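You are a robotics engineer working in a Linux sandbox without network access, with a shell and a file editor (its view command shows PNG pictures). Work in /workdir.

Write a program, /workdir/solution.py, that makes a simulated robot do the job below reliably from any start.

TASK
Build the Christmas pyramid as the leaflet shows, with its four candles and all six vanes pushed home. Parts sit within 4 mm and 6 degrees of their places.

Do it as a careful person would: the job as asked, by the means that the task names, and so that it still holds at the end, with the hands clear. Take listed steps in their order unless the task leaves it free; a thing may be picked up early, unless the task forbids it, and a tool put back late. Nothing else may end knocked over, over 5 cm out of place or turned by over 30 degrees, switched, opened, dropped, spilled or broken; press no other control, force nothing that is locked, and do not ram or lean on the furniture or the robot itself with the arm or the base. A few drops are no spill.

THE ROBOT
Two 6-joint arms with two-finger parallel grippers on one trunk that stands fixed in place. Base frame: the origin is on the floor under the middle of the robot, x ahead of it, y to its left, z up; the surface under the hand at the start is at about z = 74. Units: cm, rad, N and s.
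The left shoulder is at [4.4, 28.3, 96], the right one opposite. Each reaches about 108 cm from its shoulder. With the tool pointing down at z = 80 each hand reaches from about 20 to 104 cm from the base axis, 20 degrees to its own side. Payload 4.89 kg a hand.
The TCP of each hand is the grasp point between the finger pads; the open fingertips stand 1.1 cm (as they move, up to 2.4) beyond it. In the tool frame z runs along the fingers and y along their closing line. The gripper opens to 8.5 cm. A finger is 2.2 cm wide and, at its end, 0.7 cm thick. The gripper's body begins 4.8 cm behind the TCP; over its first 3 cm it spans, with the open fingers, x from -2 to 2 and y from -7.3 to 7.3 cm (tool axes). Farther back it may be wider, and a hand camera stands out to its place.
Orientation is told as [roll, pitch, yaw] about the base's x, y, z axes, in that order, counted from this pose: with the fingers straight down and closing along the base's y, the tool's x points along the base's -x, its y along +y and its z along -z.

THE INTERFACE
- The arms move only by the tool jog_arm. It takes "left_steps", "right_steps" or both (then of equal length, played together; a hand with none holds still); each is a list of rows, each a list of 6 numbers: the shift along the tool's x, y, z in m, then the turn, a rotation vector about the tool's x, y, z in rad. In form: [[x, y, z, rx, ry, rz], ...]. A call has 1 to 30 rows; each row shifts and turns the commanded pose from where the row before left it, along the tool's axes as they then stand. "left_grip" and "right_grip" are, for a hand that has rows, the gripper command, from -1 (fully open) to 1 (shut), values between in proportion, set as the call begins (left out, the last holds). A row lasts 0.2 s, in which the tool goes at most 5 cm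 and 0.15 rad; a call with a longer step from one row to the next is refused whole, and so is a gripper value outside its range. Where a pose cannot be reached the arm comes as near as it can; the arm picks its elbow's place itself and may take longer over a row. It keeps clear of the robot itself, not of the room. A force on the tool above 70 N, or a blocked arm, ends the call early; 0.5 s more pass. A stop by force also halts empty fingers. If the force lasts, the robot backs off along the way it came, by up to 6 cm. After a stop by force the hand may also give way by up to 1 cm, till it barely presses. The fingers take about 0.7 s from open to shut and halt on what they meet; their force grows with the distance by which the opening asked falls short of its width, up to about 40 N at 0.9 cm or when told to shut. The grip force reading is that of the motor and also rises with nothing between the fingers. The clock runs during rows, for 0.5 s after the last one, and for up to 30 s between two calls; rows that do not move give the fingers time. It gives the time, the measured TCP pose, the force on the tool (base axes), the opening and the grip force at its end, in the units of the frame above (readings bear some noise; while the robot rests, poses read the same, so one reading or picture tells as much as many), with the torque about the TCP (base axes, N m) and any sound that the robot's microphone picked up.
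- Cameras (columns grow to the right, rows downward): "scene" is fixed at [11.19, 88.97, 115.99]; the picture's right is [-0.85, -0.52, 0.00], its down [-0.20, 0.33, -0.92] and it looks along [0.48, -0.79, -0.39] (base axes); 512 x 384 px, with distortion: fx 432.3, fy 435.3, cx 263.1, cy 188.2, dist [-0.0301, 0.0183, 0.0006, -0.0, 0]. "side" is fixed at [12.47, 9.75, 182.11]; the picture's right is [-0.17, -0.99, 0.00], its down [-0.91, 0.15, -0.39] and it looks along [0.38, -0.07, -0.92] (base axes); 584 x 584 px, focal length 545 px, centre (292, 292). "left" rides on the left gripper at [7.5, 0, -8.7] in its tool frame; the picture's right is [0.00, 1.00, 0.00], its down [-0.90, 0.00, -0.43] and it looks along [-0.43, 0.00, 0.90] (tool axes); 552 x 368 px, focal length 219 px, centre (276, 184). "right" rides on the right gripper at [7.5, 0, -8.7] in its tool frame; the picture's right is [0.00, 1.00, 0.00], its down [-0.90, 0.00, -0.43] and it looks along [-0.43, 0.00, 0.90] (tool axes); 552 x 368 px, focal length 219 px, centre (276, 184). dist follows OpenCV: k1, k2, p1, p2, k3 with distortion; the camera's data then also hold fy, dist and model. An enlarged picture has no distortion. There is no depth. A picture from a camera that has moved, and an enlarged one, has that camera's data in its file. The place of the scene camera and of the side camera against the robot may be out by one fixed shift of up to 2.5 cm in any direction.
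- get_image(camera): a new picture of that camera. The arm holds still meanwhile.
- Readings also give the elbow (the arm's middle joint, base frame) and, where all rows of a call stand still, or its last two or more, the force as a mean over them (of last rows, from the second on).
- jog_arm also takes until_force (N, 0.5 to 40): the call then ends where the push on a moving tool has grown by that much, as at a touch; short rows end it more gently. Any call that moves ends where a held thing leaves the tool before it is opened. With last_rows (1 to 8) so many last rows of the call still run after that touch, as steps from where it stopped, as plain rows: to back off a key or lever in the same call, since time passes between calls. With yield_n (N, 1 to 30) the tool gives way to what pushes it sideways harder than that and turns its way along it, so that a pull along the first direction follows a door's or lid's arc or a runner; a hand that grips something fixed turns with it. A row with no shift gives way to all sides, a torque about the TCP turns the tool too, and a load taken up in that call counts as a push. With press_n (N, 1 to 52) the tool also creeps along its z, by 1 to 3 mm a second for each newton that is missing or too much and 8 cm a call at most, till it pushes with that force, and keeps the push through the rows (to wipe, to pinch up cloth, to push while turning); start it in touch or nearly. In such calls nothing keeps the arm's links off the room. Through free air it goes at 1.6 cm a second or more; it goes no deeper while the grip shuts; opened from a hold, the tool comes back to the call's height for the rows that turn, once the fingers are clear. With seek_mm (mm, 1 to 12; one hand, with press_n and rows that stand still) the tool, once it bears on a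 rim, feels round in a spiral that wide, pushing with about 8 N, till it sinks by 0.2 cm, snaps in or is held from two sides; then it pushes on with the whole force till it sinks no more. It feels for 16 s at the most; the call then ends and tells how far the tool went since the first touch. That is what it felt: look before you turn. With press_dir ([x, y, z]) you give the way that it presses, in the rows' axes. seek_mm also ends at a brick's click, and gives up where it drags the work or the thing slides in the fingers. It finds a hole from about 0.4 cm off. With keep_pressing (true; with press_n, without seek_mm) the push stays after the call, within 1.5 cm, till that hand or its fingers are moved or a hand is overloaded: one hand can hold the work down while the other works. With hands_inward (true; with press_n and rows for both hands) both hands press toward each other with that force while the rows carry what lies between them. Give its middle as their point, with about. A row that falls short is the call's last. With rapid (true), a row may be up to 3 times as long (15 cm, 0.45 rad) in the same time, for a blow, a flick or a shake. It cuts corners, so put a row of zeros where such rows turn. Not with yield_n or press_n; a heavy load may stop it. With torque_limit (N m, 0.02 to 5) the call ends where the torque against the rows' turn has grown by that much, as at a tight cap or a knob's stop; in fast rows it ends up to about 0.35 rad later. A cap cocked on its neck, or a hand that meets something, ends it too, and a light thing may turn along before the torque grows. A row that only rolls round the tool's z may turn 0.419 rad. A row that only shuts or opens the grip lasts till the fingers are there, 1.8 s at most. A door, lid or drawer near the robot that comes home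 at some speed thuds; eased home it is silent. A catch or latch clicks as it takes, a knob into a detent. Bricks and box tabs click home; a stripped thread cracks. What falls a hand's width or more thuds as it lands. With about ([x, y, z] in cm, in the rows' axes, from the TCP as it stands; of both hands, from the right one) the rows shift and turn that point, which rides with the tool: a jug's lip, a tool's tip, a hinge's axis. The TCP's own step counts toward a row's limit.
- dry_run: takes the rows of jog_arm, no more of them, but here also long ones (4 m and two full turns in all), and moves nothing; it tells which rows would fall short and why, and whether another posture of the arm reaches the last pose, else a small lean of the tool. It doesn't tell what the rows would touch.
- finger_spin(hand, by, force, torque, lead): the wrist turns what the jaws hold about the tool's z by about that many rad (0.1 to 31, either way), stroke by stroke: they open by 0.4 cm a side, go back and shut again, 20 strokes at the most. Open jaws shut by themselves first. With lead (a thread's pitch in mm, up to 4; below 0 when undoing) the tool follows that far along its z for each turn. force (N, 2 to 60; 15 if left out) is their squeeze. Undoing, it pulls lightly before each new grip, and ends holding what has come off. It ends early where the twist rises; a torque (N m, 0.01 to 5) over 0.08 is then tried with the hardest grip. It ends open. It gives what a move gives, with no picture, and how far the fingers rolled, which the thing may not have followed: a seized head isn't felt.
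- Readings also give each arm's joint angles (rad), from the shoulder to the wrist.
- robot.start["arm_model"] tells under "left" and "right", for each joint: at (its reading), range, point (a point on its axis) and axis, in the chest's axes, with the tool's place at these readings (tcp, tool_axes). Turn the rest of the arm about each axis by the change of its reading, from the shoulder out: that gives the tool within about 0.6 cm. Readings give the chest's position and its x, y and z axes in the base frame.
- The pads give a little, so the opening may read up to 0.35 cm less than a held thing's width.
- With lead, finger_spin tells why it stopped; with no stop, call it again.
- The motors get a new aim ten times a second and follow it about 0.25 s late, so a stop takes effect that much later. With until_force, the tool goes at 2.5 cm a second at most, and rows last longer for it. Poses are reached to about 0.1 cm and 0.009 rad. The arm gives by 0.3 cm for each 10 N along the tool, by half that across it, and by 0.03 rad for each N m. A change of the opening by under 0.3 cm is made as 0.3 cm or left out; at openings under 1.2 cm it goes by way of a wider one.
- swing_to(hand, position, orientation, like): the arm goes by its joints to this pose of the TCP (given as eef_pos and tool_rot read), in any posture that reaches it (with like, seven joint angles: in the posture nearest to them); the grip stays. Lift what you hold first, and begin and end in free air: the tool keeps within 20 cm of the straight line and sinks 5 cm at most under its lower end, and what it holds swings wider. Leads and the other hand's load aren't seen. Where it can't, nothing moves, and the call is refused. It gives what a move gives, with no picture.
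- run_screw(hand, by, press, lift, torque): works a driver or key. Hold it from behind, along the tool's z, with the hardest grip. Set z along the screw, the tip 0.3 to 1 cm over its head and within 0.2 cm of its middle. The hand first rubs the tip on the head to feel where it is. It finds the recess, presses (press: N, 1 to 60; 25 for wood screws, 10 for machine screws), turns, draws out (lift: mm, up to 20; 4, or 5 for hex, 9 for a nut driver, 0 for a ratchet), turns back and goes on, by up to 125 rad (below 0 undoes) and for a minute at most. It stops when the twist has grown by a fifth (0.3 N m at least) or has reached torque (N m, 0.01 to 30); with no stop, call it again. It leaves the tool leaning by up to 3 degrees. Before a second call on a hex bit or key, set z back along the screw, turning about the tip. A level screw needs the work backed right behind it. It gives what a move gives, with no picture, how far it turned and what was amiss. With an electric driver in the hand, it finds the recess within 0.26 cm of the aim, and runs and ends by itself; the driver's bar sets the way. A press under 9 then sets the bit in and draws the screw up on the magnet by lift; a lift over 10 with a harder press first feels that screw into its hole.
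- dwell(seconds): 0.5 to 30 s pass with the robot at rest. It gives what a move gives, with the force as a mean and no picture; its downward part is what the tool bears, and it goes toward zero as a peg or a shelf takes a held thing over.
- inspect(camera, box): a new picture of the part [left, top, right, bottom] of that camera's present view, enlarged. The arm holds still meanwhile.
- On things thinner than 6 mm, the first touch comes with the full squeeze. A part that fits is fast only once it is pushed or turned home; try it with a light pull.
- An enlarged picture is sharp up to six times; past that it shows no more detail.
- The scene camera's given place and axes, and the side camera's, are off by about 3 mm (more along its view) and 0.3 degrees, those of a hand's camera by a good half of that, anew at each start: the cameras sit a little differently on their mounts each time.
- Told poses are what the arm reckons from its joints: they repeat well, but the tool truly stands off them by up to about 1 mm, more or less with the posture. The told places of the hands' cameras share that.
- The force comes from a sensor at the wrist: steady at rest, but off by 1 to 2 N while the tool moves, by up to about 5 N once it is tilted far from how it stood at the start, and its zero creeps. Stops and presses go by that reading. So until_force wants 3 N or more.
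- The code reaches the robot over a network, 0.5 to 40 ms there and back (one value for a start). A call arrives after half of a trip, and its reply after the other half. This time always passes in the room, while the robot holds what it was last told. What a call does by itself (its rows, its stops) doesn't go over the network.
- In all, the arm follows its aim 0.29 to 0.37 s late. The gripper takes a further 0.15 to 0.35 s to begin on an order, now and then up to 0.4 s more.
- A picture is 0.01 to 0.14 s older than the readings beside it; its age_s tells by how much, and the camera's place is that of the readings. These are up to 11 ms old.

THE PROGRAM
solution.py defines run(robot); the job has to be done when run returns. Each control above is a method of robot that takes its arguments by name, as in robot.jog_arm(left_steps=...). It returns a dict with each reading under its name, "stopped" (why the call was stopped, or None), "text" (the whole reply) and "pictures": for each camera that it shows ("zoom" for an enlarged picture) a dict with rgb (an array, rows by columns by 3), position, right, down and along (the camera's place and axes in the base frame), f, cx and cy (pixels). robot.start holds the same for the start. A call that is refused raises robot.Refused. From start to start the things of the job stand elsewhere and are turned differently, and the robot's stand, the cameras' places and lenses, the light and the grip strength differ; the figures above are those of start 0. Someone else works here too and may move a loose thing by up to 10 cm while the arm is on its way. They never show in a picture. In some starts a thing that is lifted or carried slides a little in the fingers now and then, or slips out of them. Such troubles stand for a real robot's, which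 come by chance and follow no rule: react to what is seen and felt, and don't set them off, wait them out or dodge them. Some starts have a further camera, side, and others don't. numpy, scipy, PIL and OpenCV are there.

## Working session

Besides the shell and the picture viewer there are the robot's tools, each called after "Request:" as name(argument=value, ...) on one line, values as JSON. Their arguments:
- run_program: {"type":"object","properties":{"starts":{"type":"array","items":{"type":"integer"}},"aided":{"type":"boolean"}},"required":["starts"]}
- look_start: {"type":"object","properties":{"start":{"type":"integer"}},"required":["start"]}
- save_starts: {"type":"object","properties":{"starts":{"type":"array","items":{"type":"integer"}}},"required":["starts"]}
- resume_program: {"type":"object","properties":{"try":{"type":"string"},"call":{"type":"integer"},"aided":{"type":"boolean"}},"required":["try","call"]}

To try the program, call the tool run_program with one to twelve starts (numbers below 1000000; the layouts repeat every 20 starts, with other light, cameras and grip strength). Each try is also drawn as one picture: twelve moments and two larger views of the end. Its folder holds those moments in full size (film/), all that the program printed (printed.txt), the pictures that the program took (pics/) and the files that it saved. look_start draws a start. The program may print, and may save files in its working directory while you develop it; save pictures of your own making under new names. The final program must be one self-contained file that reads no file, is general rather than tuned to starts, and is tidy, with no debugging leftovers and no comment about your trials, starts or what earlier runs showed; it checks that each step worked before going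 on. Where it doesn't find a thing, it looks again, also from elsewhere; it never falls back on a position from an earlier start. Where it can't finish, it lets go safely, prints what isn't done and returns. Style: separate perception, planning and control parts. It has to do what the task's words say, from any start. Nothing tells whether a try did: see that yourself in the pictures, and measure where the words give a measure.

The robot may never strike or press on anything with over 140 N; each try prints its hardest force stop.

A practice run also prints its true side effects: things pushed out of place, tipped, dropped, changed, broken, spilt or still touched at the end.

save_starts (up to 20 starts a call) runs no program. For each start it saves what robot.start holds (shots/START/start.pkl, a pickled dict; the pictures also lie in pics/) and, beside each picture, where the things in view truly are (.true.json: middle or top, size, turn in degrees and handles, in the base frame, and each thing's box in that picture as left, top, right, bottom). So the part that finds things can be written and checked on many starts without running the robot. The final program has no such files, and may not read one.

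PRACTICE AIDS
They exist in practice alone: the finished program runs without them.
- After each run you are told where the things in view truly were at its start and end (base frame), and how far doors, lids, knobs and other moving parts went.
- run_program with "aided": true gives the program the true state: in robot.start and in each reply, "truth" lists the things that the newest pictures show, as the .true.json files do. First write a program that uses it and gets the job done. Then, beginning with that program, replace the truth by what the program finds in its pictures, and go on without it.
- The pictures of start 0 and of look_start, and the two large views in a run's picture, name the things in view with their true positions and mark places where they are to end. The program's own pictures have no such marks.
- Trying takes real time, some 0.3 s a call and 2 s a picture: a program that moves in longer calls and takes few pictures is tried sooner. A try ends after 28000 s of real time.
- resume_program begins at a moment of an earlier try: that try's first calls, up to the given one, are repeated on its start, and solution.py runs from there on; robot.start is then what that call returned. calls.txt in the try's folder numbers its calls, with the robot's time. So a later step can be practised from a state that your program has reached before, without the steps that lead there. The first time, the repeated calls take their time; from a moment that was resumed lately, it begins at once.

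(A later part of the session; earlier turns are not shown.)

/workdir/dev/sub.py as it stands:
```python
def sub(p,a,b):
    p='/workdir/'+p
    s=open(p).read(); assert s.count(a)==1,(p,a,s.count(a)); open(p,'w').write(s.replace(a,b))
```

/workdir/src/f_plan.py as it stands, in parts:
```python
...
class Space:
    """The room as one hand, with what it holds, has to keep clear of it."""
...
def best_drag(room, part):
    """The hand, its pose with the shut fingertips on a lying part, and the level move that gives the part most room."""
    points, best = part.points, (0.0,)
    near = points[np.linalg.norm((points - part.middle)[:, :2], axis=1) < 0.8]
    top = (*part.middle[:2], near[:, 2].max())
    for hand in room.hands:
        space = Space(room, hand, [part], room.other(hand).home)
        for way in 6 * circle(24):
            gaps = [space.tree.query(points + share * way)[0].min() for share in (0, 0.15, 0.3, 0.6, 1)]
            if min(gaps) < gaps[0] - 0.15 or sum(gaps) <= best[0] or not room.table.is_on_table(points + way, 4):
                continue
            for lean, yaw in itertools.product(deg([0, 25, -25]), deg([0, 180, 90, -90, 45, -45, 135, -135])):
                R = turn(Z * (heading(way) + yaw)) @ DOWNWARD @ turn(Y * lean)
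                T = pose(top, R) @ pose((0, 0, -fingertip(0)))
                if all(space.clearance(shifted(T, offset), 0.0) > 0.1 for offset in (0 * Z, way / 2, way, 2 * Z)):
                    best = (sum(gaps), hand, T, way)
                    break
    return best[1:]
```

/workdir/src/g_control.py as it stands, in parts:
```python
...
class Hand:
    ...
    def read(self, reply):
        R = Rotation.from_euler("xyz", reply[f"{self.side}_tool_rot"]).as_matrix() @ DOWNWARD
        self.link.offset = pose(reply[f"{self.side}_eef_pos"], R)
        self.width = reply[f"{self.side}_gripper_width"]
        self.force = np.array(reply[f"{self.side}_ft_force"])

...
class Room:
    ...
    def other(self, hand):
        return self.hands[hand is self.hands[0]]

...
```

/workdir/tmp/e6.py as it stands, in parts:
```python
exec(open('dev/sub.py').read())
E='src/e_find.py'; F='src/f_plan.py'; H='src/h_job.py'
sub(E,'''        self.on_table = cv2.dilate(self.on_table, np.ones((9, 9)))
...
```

```bash
cd /workdir; cat src/g_control.py src/h_job.py
```

```text
# ======================================================================================
# Control: the arms, the grippers and the cameras
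# ======================================================================================

class Trouble(Exception):
    """A step did not work out."""


PARKS = [(42, 33, 113), (66, 48, 115), (44, 56, 120)]     # where the left hand is out of the way


class Hand:
    def __init__(self, side, start):
        self.side, self.link = side, Link(np.eye(4))
        self.arm = Arm(start["arm_model"][side], np.array(start["chest position"]))
        self.parks = [pose(place * self.arm.mirror, DOWNWARD) for place in PARKS]
        self.home = self.parks[0]
        self.read(start)
        self.aim = self.pose    # the commanded pose; the joints follow it in small steps
        picture = start["pictures"][side]
        camera = frame_from(picture["position"], picture["along"], picture["down"])
        self.mount = Link(inverse(self.pose) @ camera)
        self.lens = View(picture, self.pose, self.mount, [])

    def read(self, reply):
        R = Rotation.from_euler("xyz", reply[f"{self.side}_tool_rot"]).as_matrix() @ DOWNWARD
        self.link.offset = pose(reply[f"{self.side}_eef_pos"], R)
        self.width = reply[f"{self.side}_gripper_width"]
        self.force = np.array(reply[f"{self.side}_ft_force"])

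    @property
    def pose(self):
        return self.link.offset

    @property
    def opening(self):
        return round(min(max(self.width, 0.0), OPEN), 1)


EMPTY_STEP, LADEN_STEP = 4.6, 3.2     # cm in a row of 0.2 s
LONGEST_SLIDE = 16.0


class Room:
    """The robot, and what is known of the things before it."""

    def __init__(self, robot):
        self.robot, self.things = robot, []
        self.hands = [Hand(side, robot.start) for side in ("left", "right")]

    def other(self, hand):
        return self.hands[hand is self.hands[0]]

    def held(self, hand):
        return next((thing for thing in self.things if thing.parent is hand.link), None)

    def loads(self):
        return [self.held(hand) for hand in self.hands if self.held(hand)]

    def call(self, control, **arguments):
        try:
            reply = getattr(self.robot, control)(**arguments)
        except self.robot.Refused as refusal:
            raise Trouble(f"the robot refused a call ({refusal})") from refusal
        if "left_eef_pos" in reply:
            for hand in self.hands:
                hand.read(reply)
        return reply

    def play(self, paths, widths=None, **options):
        """Runs each hand through its poses; gives the reason if the robot stopped early."""
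        length = max(map(len, paths.values()))
        rows = {}
        for hand, path in paths.items():
            poses = [hand.aim, *path]
            steps = [inverse(a) @ b for a, b in itertools.pairwise(poses + poses[-1:] * (length - len(path)))]
            rows[hand] = [np.r_[step[:3, 3] / 100, turn_vector(step[:3, :3])].round(7).tolist() for step in steps]
        options.update({f"{hand.side}_grip": float(np.clip(1 - 2 * width / OPEN, -1, 1))
                        for hand, width in (widths or {}).items()})
        for first in range(0, length, 30):
            steps = {f"{hand.side}_steps": rows[hand][first:first + 30] for hand in paths}
            stopped = self.call("jog_arm", **steps, **options)["stopped"]
            if stopped:
                break
        for hand, path in paths.items():
            shift, twist = apart(path[-1], hand.pose)
            astray = stopped or twist > 0.04 or shift > 0.3 + 0.04 * np.linalg.norm(hand.force)
            hand.aim = hand.pose if astray else between(path[-1], hand.pose, 0.2)
        return stopped

    def grip(self, hand, width):
        self.play({hand: [hand.aim]}, {hand: width})

    def steady_force(self, hand):
        self.call("dwell", seconds=0.6)
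        return hand.force

    def check_hold(self, hand):
        part = self.held(hand)
        if part and hand.width < max(0.3, part.grasp.width - 0.8):
            self.things.remove(part)
            raise Trouble(f"the {part.kind.name} slipped out of the fingers")

    def slide(self, hand, goal, step=1.0, **options):
        """Moves a hand a short way straight to a pose and rests it there; gives the reason if it stopped early."""
        if apart(hand.pose, goal)[0] > LONGEST_SLIDE:
            raise Trouble(f"the {hand.side} hand is not where it should be")
        stopped = self.play({hand: stretch(hand.arm, hand.aim, goal, step) + [goal] * 3}, **options)
        self.check_hold(hand)
        return stopped

    def feel_in(self, hand, way, force):
        """Pushes a held part along that way, feeling round for its hole."""
        self.play({hand: [hand.aim] * 5}, press_n=force, seek_mm=2.5, press_dir=(way @ hand.pose[:3, :3]).tolist())
        hand.aim = hand.pose
        self.check_hold(hand)

    def try_travel(self, hand, goal, width=None, **options):
        """Takes a hand to a pose through free air; tells whether there is a way."""
        if apart(hand.pose, goal)[0] < 0.2 and apart(hand.pose, goal)[1] < 0.02 and not width:
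            return True
        step = 0.5 if options else LADEN_STEP if self.held(hand) else EMPTY_STEP
        path = route(Space(self, hand), goal, max(hand.opening, width or 0), step)
        if path is None:
            return False
        stopped = self.play({hand: path + [goal]}, width and {hand: width}, **options)
        self.check_hold(hand)
        if not stopped and 0.3 < apart(hand.pose, goal)[0] < 3.0:
            stopped = self.slide(hand, goal)
        if stopped or apart(hand.pose, goal)[0] > 1.0:
            raise Trouble(f"the {hand.side} hand was held up on its way")
        return True

    def park(self, hand, spot):
        """Moves a hand to a parking spot; tells whether that has changed anything."""
        return apart(hand.pose, spot)[0] > 2 and self.try_travel(hand, spot)

    def travel(self, hand, goals, width=None, **options):
        """Takes a hand to the first of some poses that it can get to, parking the hands to make way if need be."""
        def reaches(goal):
            return self.try_travel(hand, goal, width, **options)

        other = self.other(hand)
        for goal in goals:
            if reaches(goal) or (self.park(other, other.home) and reaches(goal)):
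                return goal
        if Space(self, hand).clearance(hand.pose, hand.opening) < 1.0:
            self.play({hand: way_clear(Space(self, hand))})
            for goal in filter(reaches, goals):
                return goal
        for spots in zip(hand.parks, other.parks):
            for mover in (other, hand, other):
                if self.park(mover, spots[mover is other]):
                    for goal in filter(reaches, goals):
                        return goal
        raise Trouble(f"the {hand.side} hand finds no free way")

    def picture(self, hand, box, past_loads=False):
        """Part of a hand camera's view; where it is to show what lies past the held things, they count as hands."""
        picture = self.call("inspect", camera=hand.side, box=[int(edge) for edge in box])["pictures"]["zoom"]
        hands = [Thing(gripper_kind(each.opening), each.pose) for each in self.hands]
        loads = [Thing(load.kind, load.pose) for load in self.loads() if past_loads]
        return View(picture, hand.pose, hand.mount, hands + loads)

    def look(self, hand, points, margin=1.0, past_loads=False):
        """A picture by a hand's camera, enlarged to those points and a margin round them."""
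        lens = hand.lens
        lens.tool.offset = hand.pose
        pixels = np.clip(lens.project(points), 0, lens.size)
        low, high = pixels.min(axis=0), pixels.max(axis=0)
        share = np.clip(np.max((high - low + 2 * margin * lens.scale(points.mean(axis=0))) / lens.size), 1 / 6, 1)
        size = np.ceil(share * lens.size[1] / 2) * np.array([3, 2])
        corner = np.clip(np.rint((low + high - size) / 2), 0, lens.size - size)
        return self.picture(hand, [*corner, *(corner + size)], past_loads)


# ======================================================================================
# Control: keeping track of the things
# ======================================================================================

STOCK = [(CANDLE_RACK, 1), (VANE_RACK, 1), (LEAFLET, 1), (TURNTABLE, 1), (VANE, 6), (BEAM, 1),
         (CANDLE, 4), (PILLAR, 2), (HUB, 1)]
LOOKOUTS = [    # rounds of places for the left hand, mirrored for the right one: x, y, z, pitch and yaw
    [(38, 42, 113, 3, 0), (48, 18, 113, -20, 0)],
    [(62, 44, 111, -10, 10), (30, 17, 113, 10, 0)],
    [(32, 50, 111, 0, -35), (64, 17, 112, -10, 15)]]


class Workshop(Room):
    """The room with the pyramid in it, and the ways to find out how things stand."""

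    def __init__(self, robot):
        super().__init__(robot)
        self.base = Thing(BASE, np.eye(4))
        self.seats = leaflet(self.base)
        self.table = None   # the evidence of where the table is

    def loose(self, kind):
        return [thing for thing in self.things if thing.kind is kind and thing.parent is None]

    def standing(self):
        return [thing for thing in self.things if thing not in self.loads()]

    def empty_seats(self):
        return [seat for seat in self.seats if not seat.part]

    def calibrate(self):
        """Finds how each camera sits on its hand, from the finger pads at three openings."""
        views, pads = {hand: [] for hand in self.hands}, {hand: [] for hand in self.hands}
        for width in (1.5, 5.0, OPEN):
            self.play({hand: [hand.aim] for hand in self.hands}, {hand: width for hand in self.hands})
            for hand in self.hands:
                view = self.picture(hand, (156, 180, 396, 340))
                view.hands = []
                views[hand].append(view)
                pads[hand].append(Thing(pads_kind(hand.width), np.eye(4), view.tool))
        for hand in self.hands:
            slack = Slack(hand.mount, 0.17, 0.002)
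            scan(views[hand], pads[hand], slack, [], tries=1500)
            fit(views[hand], pads[hand], [slack], [])

    def look_round(self, lookouts):
        views = []
        for (x, y, z, pitch, yaw), hand in itertools.product(lookouts, self.hands):
            side = hand.arm.mirror[1]
            goal = pose((x, y * side, z), turn(Z * deg(yaw) * side) @ turn(Y * deg(pitch)) @ DOWNWARD)
            if self.try_travel(hand, goal, None if self.held(hand) else OPEN):
                views += [self.picture(hand, (left, 0, left + 369, 246), past_loads=True) for left in (0, 183)]
        return views

    def get_ready(self):
        """Raises the hands over everything, and gets to know the cameras and the table."""
        self.play({hand: stretch(hand.arm, hand.aim, shifted(hand.aim, Z * (hand.home - hand.aim)[2, 3]), EMPTY_STEP)
                   for hand in self.hands})
        views = self.look_round(LOOKOUTS[0])
        self.calibrate()
        for hand in self.hands:
            hand.mount.table_tone = table_tone([view for view in views if view.mount is hand.mount])
        self.take_stock(views)
        if self.base not in self.things:
            raise Trouble("the base is nowhere to be seen")
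        self.table = Evidence(views, [])

    def take_stock(self, views):
        """Brings what is known of the things up to date, looking from more places while any is missing or in doubt."""
        for lookouts in [[], *LOOKOUTS[1:]]:
            views += self.look_round(lookouts)
            complete = self.recognise(views)
            doubtful = [thing for thing in self.standing() if is_doubtful(views, thing, self.standing())]
            if doubtful:
                views += [view for thing in doubtful[:4] for view in self.look_closer(thing)]
                complete = self.recognise(views)
            gone = [seat for seat in self.seats if seat.part and is_absent(views, seat.part, self.standing())]
            for seat in gone:
                self.things.remove(seat.part)
                seat.part = None
            if self.recognise(views) if gone else complete:
                return

    def look_closer(self, thing):
        """A view of a thing from close by, if a free hand can get one."""
        spots = thing.points[thinned(thing.points, 0.4 * thing.kind.radius)]
        for hand in sorted(self.hands, key=lambda hand: np.linalg.norm(hand.home[:3, 3] - thing.middle)):
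            if not self.held(hand) and any(self.try_travel(hand, T, OPEN) for T in vantage(self, hand, spots)[:4]):
                view = self.look(hand, thing.points, 3.0, past_loads=True)
                self.park(hand, hand.home)
                return [view]
        return []

    def recognise(self, views):
        """Finds the things in the views, first where they were; tells whether all are accounted for."""
        complete = self.recognise_pyramid(views)
        for kind, count in STOCK:
            known = self.standing()
            moved = [thing for thing in self.loose(kind) if not is_still_there(views, thing, known)]
            self.things = [thing for thing in self.things if thing not in moved]
            wanted = count - sum(thing.kind is kind for thing in self.things)
            found = search(views, kind, wanted, self.standing()) if wanted else []
            self.things += found or (moved if kind.flat else [])
            complete &= len(found) == wanted
        return complete

    def recognise_pyramid(self, views):
        """Finds the base and fits the parts on it anew; tells whether the views bear the base out."""
        things = list({self.base, *self.standing()})
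        if self.base not in self.things or not is_still_there(views, self.base, things):
            if not find_base(views, self.base, things):
                return False
            self.things += [self.base] * (self.base not in self.things)
        set_flat(self.base)
        for seat in self.seats:
            seat.reset()
            if seat.part:
                best_fit(views, seat.part, things, [seat_slack(seat)])
                if seat.kind is HUB:
                    turn_rotor(views, seat, things, 180 if any(each.part for each in self.seats[-6:]) else 30)
        return True

    def spots(self, seat, part):
        """A few points on the part and on its seat, round about where the two meet."""
        reach = {TURNTABLE: 9.5, BEAM: 9.0, HUB: 4.5}.get(seat.kind, 3.2)
        end = carry(part.pose, -TANG * X if seat.kind is VANE else np.zeros(3))
        hosts = np.vstack([thing.points for thing in [host.part for host in seat.hosts] or [self.base]])
        near = [points[np.linalg.norm(points - centre, axis=1) < reach]
                for points, centre in ((part.points, end), (hosts, seat.mouth))]
        return np.vstack([points[thinned(points, 0.4 * reach)] for points in near])

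    def two_views(self, hand, spots):
        """Pictures of some spots by a hand's own camera and, from another side, by the other hand's."""
        helper, eye = self.other(hand), (hand.pose @ hand.mount.offset)[:3, 3]
        if not any(self.try_travel(helper, T, None if T is helper.pose else OPEN)
                   for T in vantage(self, helper, spots, [eye])[:8]):
            raise Trouble("the other hand finds no place to look from")
        return [self.look(hand, spots), self.look(helper, spots)]

    def measure(self, hand, seat, part):
        """Measures a part against its seat; tells whether the pictures show the part."""
        views = self.two_views(hand, self.spots(seat, part))
        set_flat(self.base)
        for host in seat.hosts:
            host.reset()
        seat_borne, part_borne = measure_seat(views, seat, self.base, self.things, part)
        if seat_borne < BORNE_OUT:
            raise Trouble(f"the seat of the {seat.kind.name} is not where it was")
        return part_borne > BORNE_OUT


# ======================================================================================
# Control: the job
# ======================================================================================

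SETBACKS = 8    # at any one stage of the job
TOUCH = 4.0     # the push that ends a careful move
HEAVY = 2.4     # the load of a rack that hangs on a vane


class Builder(Workshop):
    def pick(self, seat):
        """Takes up a part for the seat; gives the hand that holds it."""
        for direct, park in itertools.product((True, False), range(len(PARKS))):
            choice = choose(self, self.loose(seat.kind), seat, park, direct)
            if choice:
                self.take_up(*choice, seat)
                if not direct:
                    self.regrip(choice[0], seat)
                return choice[0]
        for part in self.loose(seat.kind)[:1]:
            self.clear(part)
        raise Trouble(f"there is no {seat.kind.name} that a hand can get at")

    def clear(self, part):
        """Has a closer look at a part that seems hemmed in; if it does lie so, drags it to where there is room."""
        known, views = part.pose, self.look_closer(part)
        if views and (locate(views, part, self.things) < BORNE_OUT or pose_gap(part.kind, known, part.pose) > 1.0):
            return
        drag = part.points[:, 2].max() < TABLE_TOP + 4.5 and best_drag(self, part)
        if drag:
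            hand, touch, way = drag
            self.travel(hand, [shifted(touch, 2 * Z)], 0.01)
            if self.slide(hand, shifted(touch, -0.6 * Z), 0.25, until_force=TOUCH):
                self.slide(hand, shifted(hand.aim, way), 0.4, press_n=TOUCH)
            self.slide(hand, shifted(hand.pose, 2.5 * Z))

    def regrip(self, hand, seat):
        self.lay_down(hand, seat)
        raise Trouble(f"the {seat.kind.name} needs another grip")

    def find_again(self, views, part, frame):
        """Measures a loose part, which has to be near that frame and to show in the newest view."""
        if (locate(views, part, self.things) < BORNE_OUT or support(views[-1:], part, self.things) < BORNE_OUT
                or pose_gap(part.kind, frame, facing(part, frame[:3, 1])) > 4.0):
            raise Trouble(f"the {part.kind.name} is not where it was")

    def take_up(self, hand, part, grasp, frame, seat):
        """Measures a part from close by, grips it and lifts it free."""
        part.place(frame)
        over = frame @ grasp.tool @ pose((0, 0, -grasp.standoff))
        self.travel(hand, [over @ pose(aside) for aside in ((0, 7, -5), (0, -7, -5), (-6, 0, -4), (0, 0, -4))],
                    grasp.opening)
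        views = [self.look(hand, part.points, 2.5)]
        self.find_again(views, part, frame)
        self.travel(hand, [facing(part, frame[:3, 1]) @ grasp.tool @ pose((0, 0, -grasp.standoff))])
        self.find_again(views + [self.look(hand, part.points, 1.5)], part, frame)
        goal = facing(part, frame[:3, 1]) @ grasp.tool
        over = goal @ pose((0, 0, -grasp.standoff))
        self.slide(hand, over @ pose((0, 0, 0.5)))
        met = self.slide(hand, goal, 0.5, until_force=2 * TOUCH)
        if met and apart(hand.pose, goal)[0] < 0.3:     # the pads have only grazed what the part lies on
            met = self.slide(hand, shifted(hand.pose, 0.15 * Z))
        unloaded = self.steady_force(hand)
        if not met:
            self.grip(hand, 0)
        if met or abs(hand.width - grasp.width + 0.05) > 0.3:
            self.grip(hand, max(hand.width, grasp.opening))
            self.slide(hand, over)
            raise Trouble(f"the fingers missed the {part.kind.name}")
        lift = way_out(part, seat)
        part.parent, part.offset, part.grasp = hand.link, inverse(grasp.tool), grasp
        self.draw_out(hand, lift, unloaded)

    def draw_out(self, hand, way, unloaded):
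        """Frees the gripped part. A slanting pull is kept flatter than its slot, which holds the light rack down."""
        def comes_free(offset):
            self.slide(hand, shifted(start, offset), 0.15 if slanting else 0.6)
            return not slanting or (unloaded - self.steady_force(hand))[2] < HEAVY

        start, slanting = hand.aim, unit(way)[2] < 0.7
        for sag in deg([4.2, 7.0, 10.0]):
            pull = turn(sag * np.cross(Z, unit(way))) @ way
            if all(map(comes_free, [0.45 * pull, pull, pull + Z] if slanting else [pull])):
                return
            self.slide(hand, shifted(start, 0.1 * Z), 0.3, until_force=2 * TOUCH)
        raise Trouble(f"the {self.let_go(hand).kind.name} doesn't come free")

    def offer(self, hand, seat):
        """Brings the held part before its seat and measures the two; gives the way round that it is to sit."""
        part = self.held(hand)
        twin = self.way_round(hand, seat)
        lift = 5 * Z + 2 * seat.outward
        self.travel(hand, [shifted(T, share * lift) for share in (1, 0.4) for T in self.hovers(hand, seat, twin)])
        view = self.look(hand, np.vstack([part.points, self.base.points]))
        in_hand = best_fit([view], part, self.things, [grip_slack(part, scale) for scale in (1, 3, 7)])
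        set_flat(self.base)
        if locate([view], self.base, self.things) < BORNE_OUT:
            raise Trouble("the base is not where it was")
        if in_hand < BARELY_SHOWN:
            raise Trouble(f"the {part.kind.name} doesn't sit well in the fingers")
        twin = self.way_round(hand, seat)
        for _ in range(3):
            self.travel(hand, self.hovers(hand, seat, twin), until_force=2 * TOUCH)
            if not self.measure(hand, seat, part):
                break
            gaps = np.array([apart(T, hand.pose) for T in self.hovers(hand, seat, twin)])
            if np.any(np.all(gaps < (0.8, deg(5)), axis=1)):
                return twin
        raise Trouble(f"the {part.kind.name} can't be lined up with its seat")

    def way_round(self, hand, seat):
        part = self.held(hand)
        part.grasp = Grasp(part.kind, inverse(part.offset), part.grasp.width)
        frame = best_end(Space(self, hand, other_pose=self.other(hand).home), seat, part.grasp)[1]
        if frame is None:
            self.regrip(hand, seat)
        return inverse(seat.pose) @ frame

    def tool_at(self, hand, seat, twin, out):
        """The hand's pose with its part that far out of the seat; the beam's hole first follows the shaft."""
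        offset = out * seat.outward
        if seat.kind is BEAM:
            top = carry(seat.hosts[0].pose, SHAFT_TOP * Z) - seat.pose[:3, 3]
            offset += np.clip(out - LOWER_PEG - 0.7, 0, 1) * (top - (top @ seat.outward) * seat.outward)
        return shifted(seat.pose @ twin @ inverse(self.held(hand).offset), offset)

    def hovers(self, hand, seat, twin):
        T = self.tool_at(hand, seat, twin, seat.depth + HOVER)
        across = unit(T[:3, 1] * (1, 1, 0))
        return [shifted(T, side * seat.aside * across) for side in ((1, -1) if seat.aside else (1,))]

    def insert(self, hand, seat, twin, nudge):
        """Feeds the held part into its seat till it bears on the bottom; if it catches, draws it out again."""
        def feed(out, step):
            aside = nudge * np.clip(out - seat.depth + 1.6, 0, 1)
            return self.slide(hand, self.tool_at(hand, seat, twin, out) @ pose(aside), step, until_force=limit)

        def push():
            return (self.steady_force(hand) - unloaded) @ seat.outward

        def stands_out():
            return (self.held(hand).pose - seat.pose)[:3, 3] @ seat.outward

        limit, snag = (TOUCH, 1.2) if seat.kind is VANE else (2 * TOUCH, 3.0)
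        stations = [seat.depth - 0.45, seat.depth - 0.9]
        if seat.kind is BEAM:
            stations += [LOWER_PEG + 1.7, LOWER_PEG + 0.5, LOWER_PEG - 0.6]
        if feed(seat.depth + HOVER, 0.5) or feed(seat.depth + 0.4, 0.4):
            raise Trouble(f"something is in the way of the {seat.kind.name}")
        unloaded = self.steady_force(hand)
        if not any(feed(out, 0.2) or push() > snag for out in stations) and not feed(0.45, 0.2):
            for out in np.arange(0.07, -0.8, -0.13):
                self.slide(hand, self.tool_at(hand, seat, twin, out), 0.25)
                if push() > seat.press:
                    break
            return True
        for _ in range(0 if seat.kind is VANE else 2):
            self.feel_in(hand, -seat.outward, 2 * TOUCH)
            if stands_out() < 0.25:
                return True
        self.slide(hand, shifted(hand.aim, (seat.depth + HOVER - stands_out()) * seat.outward), 0.5)
        return False

    def let_go(self, hand):
        part = self.held(hand)
        part.hang_on(None)
        self.grip(hand, part.grasp.width + 1.2)
        self.slide(hand, hand.pose @ pose((0, 0, -part.grasp.standoff)), 1.0)
        return part

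    def lay_down(self, hand, seat=None):
        """Sets what a hand holds on a free spot of the table; if it can, on one from where it can go to its seat."""
        part, poses = self.held(hand), list(itertools.islice(resting_poses(self, hand), 40))
        handy = (T for T in poses if seat and choose(self, [Thing(part.kind, T @ part.offset)], seat))
        over = [shifted(T, 3 * Z) for T in [*itertools.islice(handy, 2), *poses[:6]]]
        if not self.slide(hand, shifted(self.travel(hand, over), -4.2 * Z), 0.25, until_force=TOUCH):
            self.slide(hand, shifted(hand.aim, 4.2 * Z))
            raise Trouble(f"the {part.kind.name} found nothing to rest on")
        self.slide(hand, shifted(hand.pose, 0.15 * Z))
        self.let_go(hand)

    def confirm(self, hand, seat):
        """Checks that a seated part is home; if not, it counts as a loose one again."""
        part = seat.part
        if self.measure(hand, seat, part) and is_home(seat):
            seat.take(part)
            return
        part.hang_on(None)
        seat.part = None
        raise Trouble(f"the {part.kind.name} is not home")

    def fill(self, seat):
        hand = next((hand for hand in self.hands if self.held(hand)), None)
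        if hand and self.held(hand).kind is not seat.kind:
            self.lay_down(hand)
            raise Trouble(f"the {seat.kind.name} has to go in first")
        hand = hand or self.pick(seat)
        across = -Z if seat.kind is VANE else X     # in the tool's frame
        for nudge in 0.1 * np.array([0 * Y, 0 * Y, across, -across, Y, -Y]):
            if self.insert(hand, seat, self.offer(hand, seat), nudge):
                seat.take(self.let_go(hand))
                return self.confirm(hand, seat)
        raise Trouble(f"the {seat.kind.name} doesn't go into its seat")

    def build(self):
        """Fills the seats in their order. After a setback, and at the end, it takes stock anew."""
        setbacks = collections.Counter()
        while max(setbacks.values(), default=0) < SETBACKS:
            try:
                if self.table is None:
                    self.get_ready()
                else:
                    self.take_stock(self.look_round(LOOKOUTS[0]))
                if not self.empty_seats():
                    return
                while self.empty_seats():
                    self.fill(self.empty_seats()[0])
            except Trouble as trouble:
                print(f"Setback: {trouble}.")
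            setbacks[len(self.empty_seats())] += 1

    def withdraw(self):
        """Puts down what the hands still hold and takes them clear."""
        for hand in self.hands:
            try:
                if self.held(hand):
                    self.lay_down(hand)
                self.travel(hand, [hand.home, shifted(hand.pose, 12 * Z)])
            except Trouble as trouble:
                print(f"Not done: {trouble}.")


def run(robot):
    builder = Builder(robot)
    builder.build()
    builder.withdraw()
    empty = [seat.kind.name for seat in builder.empty_seats()]
    print(f"Not done: still to go in: {', '.join(empty)}." if empty else "The pyramid is built.")
```

```bash
cd /workdir; cat dev/kin.py; cat mk.sh build.sh; cat dev/full.py; cat dev/tail.py; cat dev/sum.sh; cat dev/drops.py
```

```text
# offline planning test: perfect perception, ideal arms. usage: kin.py seed0 seed1 [jitter] [dropchance]
import os; os.environ['OMP_NUM_THREADS']='1'; os.environ['OPENBLAS_NUM_THREADS']='1'
exec(open('/workdir/dev/t.py').read())
import traceback, warnings; warnings.simplefilter("ignore")
S={}; SETBACKS=6
def log(*a): S['log'].append(' '.join(map(str,a)))
def layouts():
    L={}
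    for d in sorted(glob.glob('/workdir/runs/02[4-9]_*')+glob.glob('/workdir/runs/0[3-9]*_*')):
        c=sorted(glob.glob(d+'/ck_*'))
        if c and int(c[0][-8:-4])<45: L[int(d.split('start')[1])%20]=c[0]
    return L
def fplay(self,paths,widths=None,**o):
    for h,p in paths.items():
        for T in p:
            if h.arm.solve(T) is None: S['unsolved']+=1
        h.link.offset=h.aim=p[-1]; S['rows']+=len(p)
        part=self.held(h)
        if part and len(p)>8 and not o and S.get('trav') and S['rng'].random()<S['drop']: fdrop(self,h,part,p[S['rng'].integers(len(p))])
    for h,w in (widths or {}).items(): h.width=w if w>0 else S['w']
def lie(b,part,xy,spread):
    r=S['rng']; others=[t for t in b.things if t is not part]; tree=cKDTree(np.vstack([t.points for t in others]))
    for k in range(500):
        up=part.kind.rests[r.integers(len(part.kind.rests))]
        if part.kind is BEAM: up=Z
        if part.kind in (CANDLE,PILLAR): up=part.kind.rests[1]
        if part.kind is TURNTABLE and up[2]>.99 or part.kind is HUB and up[2]>.99 and r.random()<.5: continue
        T=spin(Z,r.uniform(0,7))@pose(R=shortest_turn(up,Z)); pts=carry(T,part.kind.shape.points)
        T=shifted(T,(*(xy+r.normal(size=2)*(spread+k*.05)-carry(T,part.kind.middle)[:2]),TABLE_TOP-pts[:,2].min()))
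        if tree.query(carry(T,part.kind.shape.points))[0].min()>S.get('gap',.2) and b.table.is_on_table(carry(T,part.kind.shape.points),2): return T,up
def fdrop(b,h,part,T):
    part.parent=None; part.offset,up=lie(b,part,T[:2,3],3); h.width=0
    log('DROP',part.kind.name,part.middle.round(1),'up',up.round(2)); S['drops']+=1
    raise Trouble('dropped')
Room.play=fplay
_tt=Room.try_travel
def ftt(self,*a,**k):
    S['trav']=1
    try: return _tt(self,*a,**k)
    finally: S['trav']=0
Room.try_travel=ftt
def fforce(self,h):
    s=S.get('seat'); p=self.held(h)
    return 20*s.outward if s and p and (p.pose-s.pose)[:3,3]@s.outward<0.1 else np.zeros(3)
Room.steady_force=fforce
Room.picture=lambda s,*a,**k:None; Room.look=lambda s,*a,**k:None
Workshop.take_stock=lambda s,v:None
locate=support=best_fit=lambda *a:1.0
def measure_seat(views,seat,base,things,part):
    if seat.kind is HUB and part is seat.part: seat.offset=seat.offset@spin(Z,S['rng'].uniform(-.52,.52))
    if seat.kind is VANE and part is seat.part: seat.parent.offset=seat.parent.offset@spin(Z,S['rng'].normal()*.05)
    return 1.0,1.0
_ins=Builder.insert
def fins(b,h,seat,*a):
    S['seat']=seat
    try: return _ins(b,h,seat,*a)
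    finally: S['seat']=None
Builder.insert=fins
_choose=choose
def choose(*a):
    r=_choose(*a)
    if r and len(a)>3: S['w']=r[2].width; log('CH',a[2].kind.name,r[0].side,r[1].middle.round(1),P(r[2].tool),'open',r[2].opening,'park',a[3:])
    return r
_ld=Builder.lay_down
def fld(b,h,*a):
    p=b.held(h); _ld(b,h,*a); log('LAID',p.kind.name,P(p.pose))
    up=max(p.kind.rests,key=lambda u:max((p.pose@t)[2,:3]@u for t in (turns(Z,72) if p.kind.round or p.kind is HUB else p.kind.twins)))
    v=max(((p.pose@t)[:3,:3]@up for t in (turns(Z,72) if p.kind.round or p.kind is HUB else p.kind.twins)),key=lambda v:v[2])
    m=p.middle; p.offset=pose(R=shortest_turn(v,Z)@p.pose[:3,:3]); p.offset=shifted(p.offset,(*(m-p.middle)[:2],TABLE_TOP-p.points[:,2].min()))
Builder.lay_down=fld
_slide=Room.slide
def fslide(b,h,goal,*a,**k):
    p=b.held(h)
    if 'press_n' in k and S.get('dragged'): q=S.pop('dragged'); q.offset=shifted(q.offset,(goal-h.aim)[:3,3]*(.35 if q.kind.round else 1)); log('DRAG',q.middle.round(1))
    if k.get('until_force') and (goal-h.aim)[2,3]<0 and (S.get('dragged') or p and (low:=carry(goal@p.offset,p.kind.shape.points)[:,2].min())<TABLE_TOP-.5):
        _slide(b,h,shifted(goal,Z*(.6 if S.get('dragged') else TABLE_TOP-low)),*a); return 'touch'
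    return _slide(b,h,goal,*a,**k)
Room.slide=fslide
_bd=best_drag
def best_drag(b,p):
    r=_bd(b,p); S['dragged']=r and p; return r
Workshop.look_closer=lambda *a:[]
_fill=Builder.fill
def ffill(b,seat):
    try: _fill(b,seat)
    except Trouble as t:
        if str(t)!='dropped':
            log('TROUBLE',t,DEV.get('nw') if 'way' in str(t) else ''); S['tr'].append(str(t)); dump(f"/workdir/tmp/kin/{S['seed']}.pkl",b)
        raise
Builder.fill=ffill
def jitter(b,amt):
    r=S['rng']; groups=[]
    for rack in [t for t in b.things if t.kind.flat]:
        groups.append([rack]+[t for t in b.things if not t.kind.flat and rack.kind in (CANDLE_RACK,VANE_RACK) and cKDTree(rack.points).query(t.points)[0].min()<.6])
    groups+=[[t] for t in b.things if not any(t in g for g in groups)]
    for g in groups:
        tree=cKDTree(np.vstack([t.points for t in b.things if t not in g])); pts=np.vstack([t.points for t in g]); g0=tree.query(pts)[0].min()
        for k in range(30):
            m=g[0].middle*(1,1,0); M=pose(m+(*(r.uniform(-1,1,2)*amt),0))@spin(Z,r.uniform(-1,1)*amt*.05)@pose(-m)
            if tree.query(carry(M,pts))[0].min()>min(g0,3):
                for t in g: t.offset=M@t.offset
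                break
TABLES={}
def trial(seed,amt,drop,L):
    key=sorted(L)[seed%len(L)]
    if key not in TABLES: TABLES[key]=Evidence(undump(sorted(glob.glob(os.path.dirname(L[key])+'/k0*.pkl'))[0])[0],[])
    S.update(log=[],tr=[],rng=np.random.default_rng(seed),drop=drop,drops=0,rows=0,unsolved=0,seed=seed)
    b,_=undump(L[key])
    for h in b.hands:
        h.parks=[pose(p*h.arm.mirror,DOWNWARD) for p in PARKS]; h.home=h.parks[0]; h.arm.limits[2,1]=TIGHTEST_ELBOW
    b.table=TABLES[key]
    if amt: jitter(b,amt)
    t=time.process_time(); import io,contextlib
    with contextlib.redirect_stdout(io.StringIO()):
        try: b.build(); b.withdraw()
        except Exception: log(traceback.format_exc()); S['tr'].append('EXC '+traceback.format_exc()[-200:])
    open(f'/workdir/tmp/kin/{seed}.log','w').write('\n'.join(S['log']))
    print(seed,'L',key,'OK' if not b.empty_seats() else f'FAIL {b.empty_seats()[0].kind.name}','drops',S['drops'],'rows',S['rows'],'unsolved',S['unsolved'],'cpu',round(time.process_time()-t),dict(collections.Counter(S['tr'])),flush=True)
if len(sys.argv)>2:
    os.makedirs('/workdir/tmp/kin',exist_ok=True); L=layouts()
    seeds=range(*map(int,sys.argv[1].split(':'))) if ':' in sys.argv[1] else map(int,sys.argv[1].split(','))
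    for seed in seeds: trial(seed,float(sys.argv[2]),float(sys.argv[3]),L)
#!/bin/bash
cd /workdir; cat src/[a-z]_*.py dev/tail.py $(for e in "$@"; do echo dev/$e.py; done) > solution.py; python -c "import ast;ast.parse(open('solution.py').read())"
#!/bin/bash
cd /workdir; cat src/[a-z]_*.py > ${1:-solution.py}
def wrap_(owner, name, after=None, before=None):
    f = getattr(owner, name) if owner else globals()[name]
    def g(*a, **k):
        c = before(*a, **k) if before else None
        r = f(*a, **k)
        if after: after(r, c, *a, **k)
        return r
    setattr(owner, name, g) if owner else globals().__setitem__(name, g)
def r2(x): return round(float(x), 2)
def D(T): return f'{T[:3,3].round(2)} {np.degrees(turn_vector(T[:3,:3])).round(1)}'
def _rec(r, c, b, views):
    log('stock', len(views), 'complete' if r else 'INCOMPLETE', ' '.join(f'{t.kind.name}:{t.middle.round(1)}/{r2(support(views, t, b.things))}' for t in b.things if t.parent is None))
    snap('survey', views, b.things, b.things); dump(f"k{DEV['calls']:04d}.pkl", (views, b.things))
wrap_(Workshop, 'recognise', _rec)
def _ch(r, c, b, parts, seat, *a):
    if r and a: log('CHOOSE', a, round(r[2].opening, 1), seat.kind.name, r[0].side, r[1].middle.round(1), 'grasp', P(r[2].tool), 'cpu', r2(time.process_time() - c))
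wrap_(None, 'choose', _ch, lambda *a: time.process_time())
def _bf(r, c, views, t, things, slacks):
    if len(slacks) > 1:
        log('  fit', t.kind.name, len(views), r2(r), D(inverse(c) @ t.offset))
        if r < .7 or len(views) > 1: snap('fit_' + t.kind.name, views, [t], things)
        if r < .7: dump(f"f{DEV['calls']:04d}.pkl", (views, things, t, c))
wrap_(None, 'best_fit', _bf, lambda views, t, *a: t.offset)
def _ms(r, c, views, seat, base, things, part):
    log('  meas', part.kind.name, 'sup', r2(r[0]), r2(r[1]), 'seat', D(inverse(c[0]) @ seat.pose), 'part', D(inverse(c[1]) @ part.offset), 'SEATED' if part.parent is seat else '')
    snap('meas_' + part.kind.name, views, [part] + ([h.part for h in seat.hosts] or [base]), things); dump(f"s{DEV['calls']:04d}.pkl", (views, things, seat, part, c))
wrap_(None, 'measure_seat', _ms, lambda views, seat, base, things, part: (seat.pose, part.offset))
def _sl(r, c, b, hand, goal, *a, **k):
    if DEV.get('ins') and b.held(hand):
        seat, tr = DEV['ins']; o = (b.held(hand).pose[:3, 3] - seat.pose[:3, 3]) @ seat.outward
        e = (inverse(seat.pose) @ b.held(hand).pose)[:3, 3]; e = e[1:] if seat.kind is VANE else e[:2]
        tr.append(f' {o:.2f}' + (f'({e[0]:.2f},{e[1]:.2f})' if len(tr) in (1, 3) else '') + ('!' if r else ''))
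wrap_(Room, 'slide', _sl)
def _sf(r, c, b, hand):
    if DEV.get('ins'):
        seat, tr = DEV['ins']; f = hand.force @ seat.outward; DEV.setdefault('f0', f); tr.append(f":{f - DEV['f0']:.1f}")
    if DEV.get('do'): DEV['do'][1].append(round(float((DEV['do'][0] - hand.force)[2]), 1))
wrap_(Room, 'steady_force', _sf)
def _fi(r, c, b, hand, way, force):
    log('  [seek]', ((hand.pose - c)[:3, 3]).round(2), [l for l in DEV['last']['text'].split('\n') if ':' not in l[:26] or 'stop' in l][:3], DEV['last'].get('stopped'))
wrap_(Room, 'feel_in', _fi, lambda b, hand, *a: hand.pose)
def _in0(b, hand, seat, *a): DEV['ins'] = (seat, []); DEV.pop('f0', 0)
def _in1(r, c, b, hand, seat, twin, nudge):
    log('  insert', seat.kind.name, 'OK' if r else 'CAUGHT', nudge, ''.join(DEV.pop('ins')[1][1:]))
wrap_(Builder, 'insert', _in1, _in0)
def _do0(b, hand, way, unl): DEV['do'] = (unl, [])
def _do1(r, c, b, hand, way, unl): (lambda l: l and log('  drawn', l))(DEV.pop('do')[1])
wrap_(Builder, 'draw_out', _do1, _do0)
wrap_(Workshop, 'look_closer', lambda r, c, b, t: log('  closer', t.kind.name, t.middle.round(1), len(r)))
wrap_(None, 'best_drag', lambda r, c, b, p: log('DRAG', p.kind.name, p.middle.round(1), r and (r[0].side, P(r[1]), r[2].round(1))))
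wrap_(Builder, 'lay_down', None, lambda *a: log('LAY DOWN'))
_fill = Builder.fill
def _dfill(b, seat):
    checkpoint(b, f"{DEV['calls']:04d}")
    try: _fill(b, seat)
    except Trouble as t:
        DEV.pop('ins', 0); DEV.pop('do', 0); log('TROUBLE', t, DEV.get('nw') if 'way' in str(t) or 'place' in str(t) else ''); raise
Builder.fill = _dfill
def checkpoint(b, tag): dump(f'ck_{tag}.pkl', (b, DEV['calls']))
_run = run
@guarded
def run(robot):
    DEV['robot'] = robot
    if 'RESUME' in globals():
        b = restore(robot, RESUME); Builder.get_ready = lambda s: None; B = Builder; globals()['Builder'] = lambda r: b
        _Pk.persistent_id = (lambda f: lambda s, o: ('cls', 'Builder') if o is B else f(s, o))(_Pk.persistent_id)
    _run(robot); log('END', 'cpu', r2(time.process_time()), 'real', r2(time.time() - DEV['t0']))


# ---------------------------------------------------------------- development only
import pickle, time, os, warnings
warnings.filterwarnings('ignore', message='Gimbal')
from PIL import Image
np.set_printoptions(precision=3, suppress=True, linewidth=170)
DEV = dict(calls=0, n=0, t0=time.time(), sim=0)
_call = Room.call
def _dcall(self, control, **a):
    r = _call(self, control, **a); DEV['calls'] += 1; DEV['sim'] = r.get('time', DEV['sim']); DEV['last'] = r
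    if r.get('stopped') and 'as much as was asked' not in r['stopped']: log('  [stop]', r['stopped'][:200])
    t = r.get('text', '')
    for line in t.split('\n'):
        if 'sound' in line.lower() or 'heard' in line.lower(): log('  [snd]', line[:200])
    return r
Room.call = _dcall
_play = Room.play
def _dplay(self, paths, *a, **k):
    r = _play(self, paths, *a, **k)
    for h, p in paths.items():
        if not r and apart(p[-1], h.pose)[0] > .5 and 'press_n' not in k and np.linalg.norm(h.force) < 6: log('  [short]', h.side, P(inverse(p[-1]) @ h.pose), DEV['last']['text'].replace('\n', ' | ')[:900])
    return r
Room.play = _dplay
def log(*a):
    with open('log.txt', 'a') as f: print(f"[{DEV['calls']} {DEV['sim']:.0f}s]", *a, file=f)
def eul(T): return np.degrees(Rotation.from_matrix(T[:3, :3]).as_euler('xyz'))
def P(T): return f'{T[:3,3]} {eul(T).round(1)}'
def overlay(v, things, occ):
    im = v.rgb.copy()
    for t in things:
        o = Outline(v, t, occ, 4)
        if len(o):
            for (x, y), oo in zip(o.in_picture()[1], o.outer): cv2.circle(im, (int(round(x)), int(round(y))), 0, (0, 255, 0) if oo else (0, 255, 255), -1)
    return im
def snap(tag, views, things, occ):
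    DEV['n'] += 1
    ims = [overlay(v, things, occ) for v in views]
    if len(ims) > 2: ims = [np.vstack(ims[k:k + 2]) if len(ims[k:k + 2]) == 2 else np.vstack([ims[k], 0 * ims[k]]) for k in range(0, len(ims), 2)]
    Image.fromarray(np.hstack(ims)).save(f"o{DEV['calls']:04d}_{tag}.jpg", quality=90)
KINDS = {k.name: k for k in (BASE, TURNTABLE, PILLAR, CANDLE, BEAM, HUB, VANE, CANDLE_RACK, VANE_RACK, LEAFLET)}
class _Pk(pickle.Pickler):
    def persistent_id(s, o):
        if isinstance(o, Kind) and o.name in KINDS: return ('kind', o.name)
        if isinstance(o, type) and globals().get(o.__name__) is o and o.__module__ == Kind.__module__: return ('cls', o.__name__)
        if o is DEV.get('robot', _Pk): return ('robot', '')
class _Up(pickle.Unpickler):
    def persistent_load(s, p): return KINDS[p[1]] if p[0] == 'kind' else globals()[p[1]] if p[0] == 'cls' else DEV.get('robot')
def _vstate(v): return {k: x for k, x in v.__dict__.items() if k not in ('edge_distance', 'lab', 'chances')}
def _vset(v, d):
    v.__dict__.update(d); v.chances = None
    v.lab = cv2.GaussianBlur(cv2.cvtColor(v.rgb.astype(np.float32) / 255, cv2.COLOR_RGB2Lab), (0, 0), 0.8)
View.__getstate__ = _vstate; View.__setstate__ = _vset
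Evidence.__getstate__ = lambda e: {k: e.__dict__[k] for k in ('inland', 'size')}
def dump(name, o):
    with open(name, 'wb') as f: _Pk(f).dump(o)
def undump(name):
    with open(name, 'rb') as f: return _Up(f).load()
def checkpoint(b, tag):
    dump(f'ck_{tag}.pkl', (b, DEV['calls'])); log('checkpoint', tag)
def restore(robot, path):
    DEV['robot'] = robot
    b, DEV['calls'] = undump(path)
    for h in b.hands:
        h.read(robot.start)
        if not hasattr(h,'aim'): h.aim=h.pose
    return b
def probe(b, hand, way, total, step=.15, limit=25):
    A = hand.aim; f0 = hand.force.copy(); p0 = hand.pose[:3, 3].copy(); out = []
    for k in range(int(total / step)):
        b.play({hand: [shifted(A, way * step * (k + 1))]}); hand.aim = shifted(A, way * step * (k + 1))
        f = hand.force - f0; d = hand.pose[:3, 3] - p0
        out.append(f'{d@way:.2f}:{-f@way:.1f}/{np.linalg.norm(f-(f@way)*way):.1f}')
        if np.linalg.norm(f) > limit: break
    log('probe', ' '.join(out)); return A
_try = Room.try_travel
def _dtry(self, hand, goal, *a, **k):
    r = _try(self, hand, goal, *a, **k)
    if not r: DEV['noway'] = DEV.get('noway', 0) + 1; DEV['nw'] = (hand.side, P(hand.pose), '->', P(goal))
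    return r
Room.try_travel = _dtry
_route = route
def route(*a):
    t = time.process_time(); r = _route(*a); t = time.process_time() - t
    if t > 2: log('  [slow route]', round(t, 1), r and len(r))
    return r
def guarded(f):
    import traceback
    def run(robot):
        try: f(robot)
        except Exception as e:
            print('EXC', repr(e)); log('EXC', repr(e), [(x.name, x.lineno) for x in traceback.extract_tb(e.__traceback__)][1:])
    return run
#!/bin/bash
# short summary of a run's logs
cd /workdir; for d in runs/$1_*; do echo "== $d: $(grep -c 'insert.*OK' $d/log.txt) ok, $(grep -c CAUGHT $d/log.txt) caught; $(tail -1 $d/log.txt | cut -c1-200)"; grep -h "TROUBLE\|\[stop\|short\|closer\|seek\|LAY\|slow\|snd" $d/log.txt | cut -c1-${2:-150} | head -${3:-14}; done
# practice only: lets go of some parts on the way, to try the recovery
_dp = Room.play; _tu = Builder.take_up
def _dtu(b, hand, part, *a):
    _tu(b, hand, part, *a)
    r = DEV.setdefault('rng', np.random.default_rng(int(b.base.middle[0] * 10)))
    seen = DEV.setdefault('dropped', collections.Counter())
    if seen[part.kind] < DROPS.get(part.kind, 0) and DEV.get('laststage') != len(b.empty_seats()):
        seen[part.kind] += 1; DEV['laststage'] = len(b.empty_seats()); DEV['dropat'] = r.choice([.05, .15, .25, .4])
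Builder.take_up = _dtu
def _ddp(self, paths, *a, **k):
    (h, p), *_ = paths.items()
    if DEV.get('dropat') and self.held(h) and len(p) > 6 and not k:
        n = max(2, int(len(p) * DEV.pop('dropat'))); part = self.held(h)
        _dp(self, {h: p[:n]}); log('DROP', part.kind.name, part.middle.round(1))
        _dp(self, {h: [h.aim]}, {h: h.width + 1.2}); _dp(self, {h: [h.aim]}, {h: 0}); return 'dropped'
    return _dp(self, paths, *a, **k)
Room.play = _ddp
def _tr(r, c, b, control, **a):
    for t in (r.get('truth') or {}).get('things', []) if isinstance(r.get('truth'), dict) else r.get('truth') or []:
        DEV.setdefault('truth', {})[t['name'], tuple(np.round(t['centre']))] = (DEV['calls'], t)
wrap_(Room, 'call', _tr)
def _tl(r, c, b, views):
    new = [t for n, t in DEV.get('truth', {}).values() if n > DEV['calls'] - 14]
    known = np.array([t.middle for t in b.things])
    log('truth unmatched', [(t['name'], t['centre'], t.get('size')) for t in new if np.linalg.norm(known - t['centre'], axis=1).min() > .8 and any(k in t['name'] for k in ('turnt', 'pillar', 'candle', 'beam', 'rotor'))])
    log('lying', [(t.kind.name, t.middle.round(1).tolist(), t.pose[:3, 0 if t.kind is VANE else 2].round(2).tolist()) for t in b.things if t.parent is None and t.kind in DEV.get('dropped', ()) and (t.pose[2, 2] < .9 or t.kind is HUB)])
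wrap_(Workshop, 'recognise', _tl)
DROPS = {PILLAR: 1, CANDLE: 2, HUB: 1, VANE: 2, BEAM: 1}
```

```bash
cd /workdir; head -8 tmp/kin/310.log | cut -c1-250; echo; head -8 tmp/kin/311.log | cut -c1-250; echo; cat tmp/kin/309.log | cut -c1-250; cat dev/t.py
```

```text
CH turntable left [51.3 41.  82.3] [ 0.   0.  15.2] [180.   0. 180.] open 2.4 park (0, True)
TROUBLE the fingers missed the turntable 
CH turntable left [51.3 41.  82.3] [ 0.   0.  15.2] [180.   0. 180.] open 2.4 park (0, True)
TROUBLE the fingers missed the turntable 
CH turntable left [51.3 41.  82.3] [ 0.   0.  15.2] [180.   0. 180.] open 2.4 park (0, True)
TROUBLE the fingers missed the turntable 
CH turntable left [51.3 41.  82.3] [ 0.   0.  15.2] [180.   0. 180.] open 2.4 park (0, True)
TROUBLE the fingers missed the turntable 

CH turntable left [27.6 51.2 82.8] [ 0.   0.  15.2] [180.   0. 180.] open 2.4 park (0, True)
TROUBLE the fingers missed the turntable 
CH turntable left [27.6 51.2 82.8] [ 0.   0.  15.2] [180.   0. 180.] open 2.4 park (0, True)
TROUBLE the fingers missed the turntable 
CH turntable left [27.6 51.2 82.8] [ 0.   0.  15.2] [180.   0. 180.] open 2.4 park (0, True)
TROUBLE the fingers missed the turntable 
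CH turntable left [27.6 51.2 82.8] [ 0.   0.  15.2] [180.   0. 180.] open 2.4 park (0, True)
TROUBLE the fingers missed the turntable 

CH turntable left [35.8 24.8 82.3] [ 0.   0.  15.2] [180.   0. 180.] open 2.4 park (0, True)
CH pillar left [59.3 17.3 81.3] [0.  0.  9.2] [180.   0. 180.] open 3.8600000000000003 park (0, True)
CH pillar left [59.3 23.8 81.3] [0.  0.  9.2] [180.   0. 180.] open 3.8600000000000003 park (0, True)
DROP pillar [ 63.2 -17.   75.1] up [1. 0. 0.]
CH pillar right [ 63.2 -17.   75.1] [-1.697  0.    10.297] [180.  45. 180.] open 3.8600000000000003 park (0, True)
DROP pillar [ 54.5 -15.1  75.1] up [1. 0. 0.]
TROUBLE the left hand finds no free way ('left', '[ 44.  56. 120.] [180.   0. 180.]', '->', '[ 53.753 -14.413  80.317] [180.  25. 135.]')
TROUBLE the left hand finds no free way ('left', '[ 44.  56. 120.] [180.   0. 180.]', '->', '[ 53.753 -14.413  80.317] [180.  25. 135.]')
TROUBLE the left hand finds no free way ('left', '[ 44.  56. 120.] [180.   0. 180.]', '->', '[ 53.753 -14.413  80.317] [180.  25. 135.]')
TROUBLE the left hand finds no free way ('left', '[ 44.  56. 120.] [180.   0. 180.]', '->', '[ 53.753 -14.413  80.317] [180.  25. 135.]')
import glob,pickle,json,time,sys,os
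for _f in sorted(glob.glob('/workdir/src/[a-z]_*.py')): exec(compile(open(_f).read(),_f,'exec'))
from PIL import Image
np.set_printoptions(precision=3,suppress=True,linewidth=170)
def draw(v,things,sc=1,occ=None,sp=3):
    im=cv2.resize(v.rgb,None,fx=sc,fy=sc,interpolation=cv2.INTER_CUBIC)
    for t in things:
        o=Outline(v,t,things if occ is None else occ,sp)
        if not len(o): continue
        for (x,y),oo in zip((o.in_picture()[1]+.5)*sc-.5,o.outer): cv2.circle(im,(int(round(x)),int(round(y))),0 if sc<2 else 1,(0,255,0) if oo else (0,255,255),-1)
    return im
def mont(ims,cols,out='/workdir/tmp/a.png'):
    w=max(i.shape[1] for i in ims);h=max(i.shape[0] for i in ims)
    M=np.zeros((h*((len(ims)+cols-1)//cols),w*cols,3),np.uint8)
    for k,i in enumerate(ims): M[(k//cols)*h:(k//cols)*h+i.shape[0],(k%cols)*w:(k%cols)*w+i.shape[1]]=i
    Image.fromarray(M).save(out)
def oldviews(run,*ids):
    out=[];mounts={}
    for i in ids:
        d=pickle.load(open(glob.glob(f'/workdir/runs/{run}*/v{i:03d}_*.pkl')[0],'rb'))
        T=pose(*d['pose']); R=np.c_[d['right'],d['down'],d['along']]; u,_,vt=np.linalg.svd(R)
        m=mounts.setdefault(d['hand'],Link(inverse(T)@pose(d['position'],u@vt)))
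        v=View(d,T,m,[Thing(gripper_kind(round(d['width'],1)),T)]); v.d=d; out.append(v)
    return out
KN={'pyramid base':BASE,'pyramid turntable':TURNTABLE,'turned pillar':PILLAR,'thin candle':CANDLE,'cross beam':BEAM,'rotor hub':HUB,'rotor vane':VANE}
def truth(s):
    th={}
    for f in glob.glob(f'/workdir/shots/{s%20}/pics/*.true.json'):
        for t in json.load(open(f))['things']: th[(t['name'],tuple(t['centre']))]=t
    return [t for t in th.values() if t['name'] in KN]
def eul(T): return np.degrees(Rotation.from_matrix(T[:3,:3]).as_euler('xyz'))
exec(compile(open('/workdir/dev/tail.py').read(),'tail','exec'))
```

```bash
cd /workdir; python - <<'E'
exec(open('dev/sub.py').read())
sub('dev/kin.py',"unsolved=0,seed=seed)","unsolved=0,seed=seed,dragged=None)")
sub('src/f_plan.py',"""    for hand in room.hands:
        space = Space(room, hand, [part], room.other(hand).home)
        for way in 6""","""    for hand in room.nearest_hands(part):
        space = Space(room, hand, [part], room.other(hand).home)
        for way in 6""")
sub('src/g_control.py',"""    def held(self, hand):""","""    def nearest_hands(self, thing):
        return sorted(self.hands, key=lambda hand: np.linalg.norm(hand.home[:3, 3] - thing.middle))

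    def held(self, hand):""")
sub('src/h_job.py',"""        for hand in sorted(self.hands, key=lambda hand: np.linalg.norm(hand.home[:3, 3] - thing.middle)):""","""        for hand in self.nearest_hands(thing):""")
E
(python dev/kin.py 309,310 0 0.1 & python dev/kin.py 311 0 0.1; wait); ./mk.sh full
```

```text
311 L 3 OK drops 1 rows 2779 unsolved 0 cpu 22 {}
309 L 1 FAIL pillar drops 2 rows 839 unsolved 0 cpu 80 {'the right hand finds no free way': 4}
310 L 2 OK drops 0 rows 2730 unsolved 0 cpu 19 {}
```

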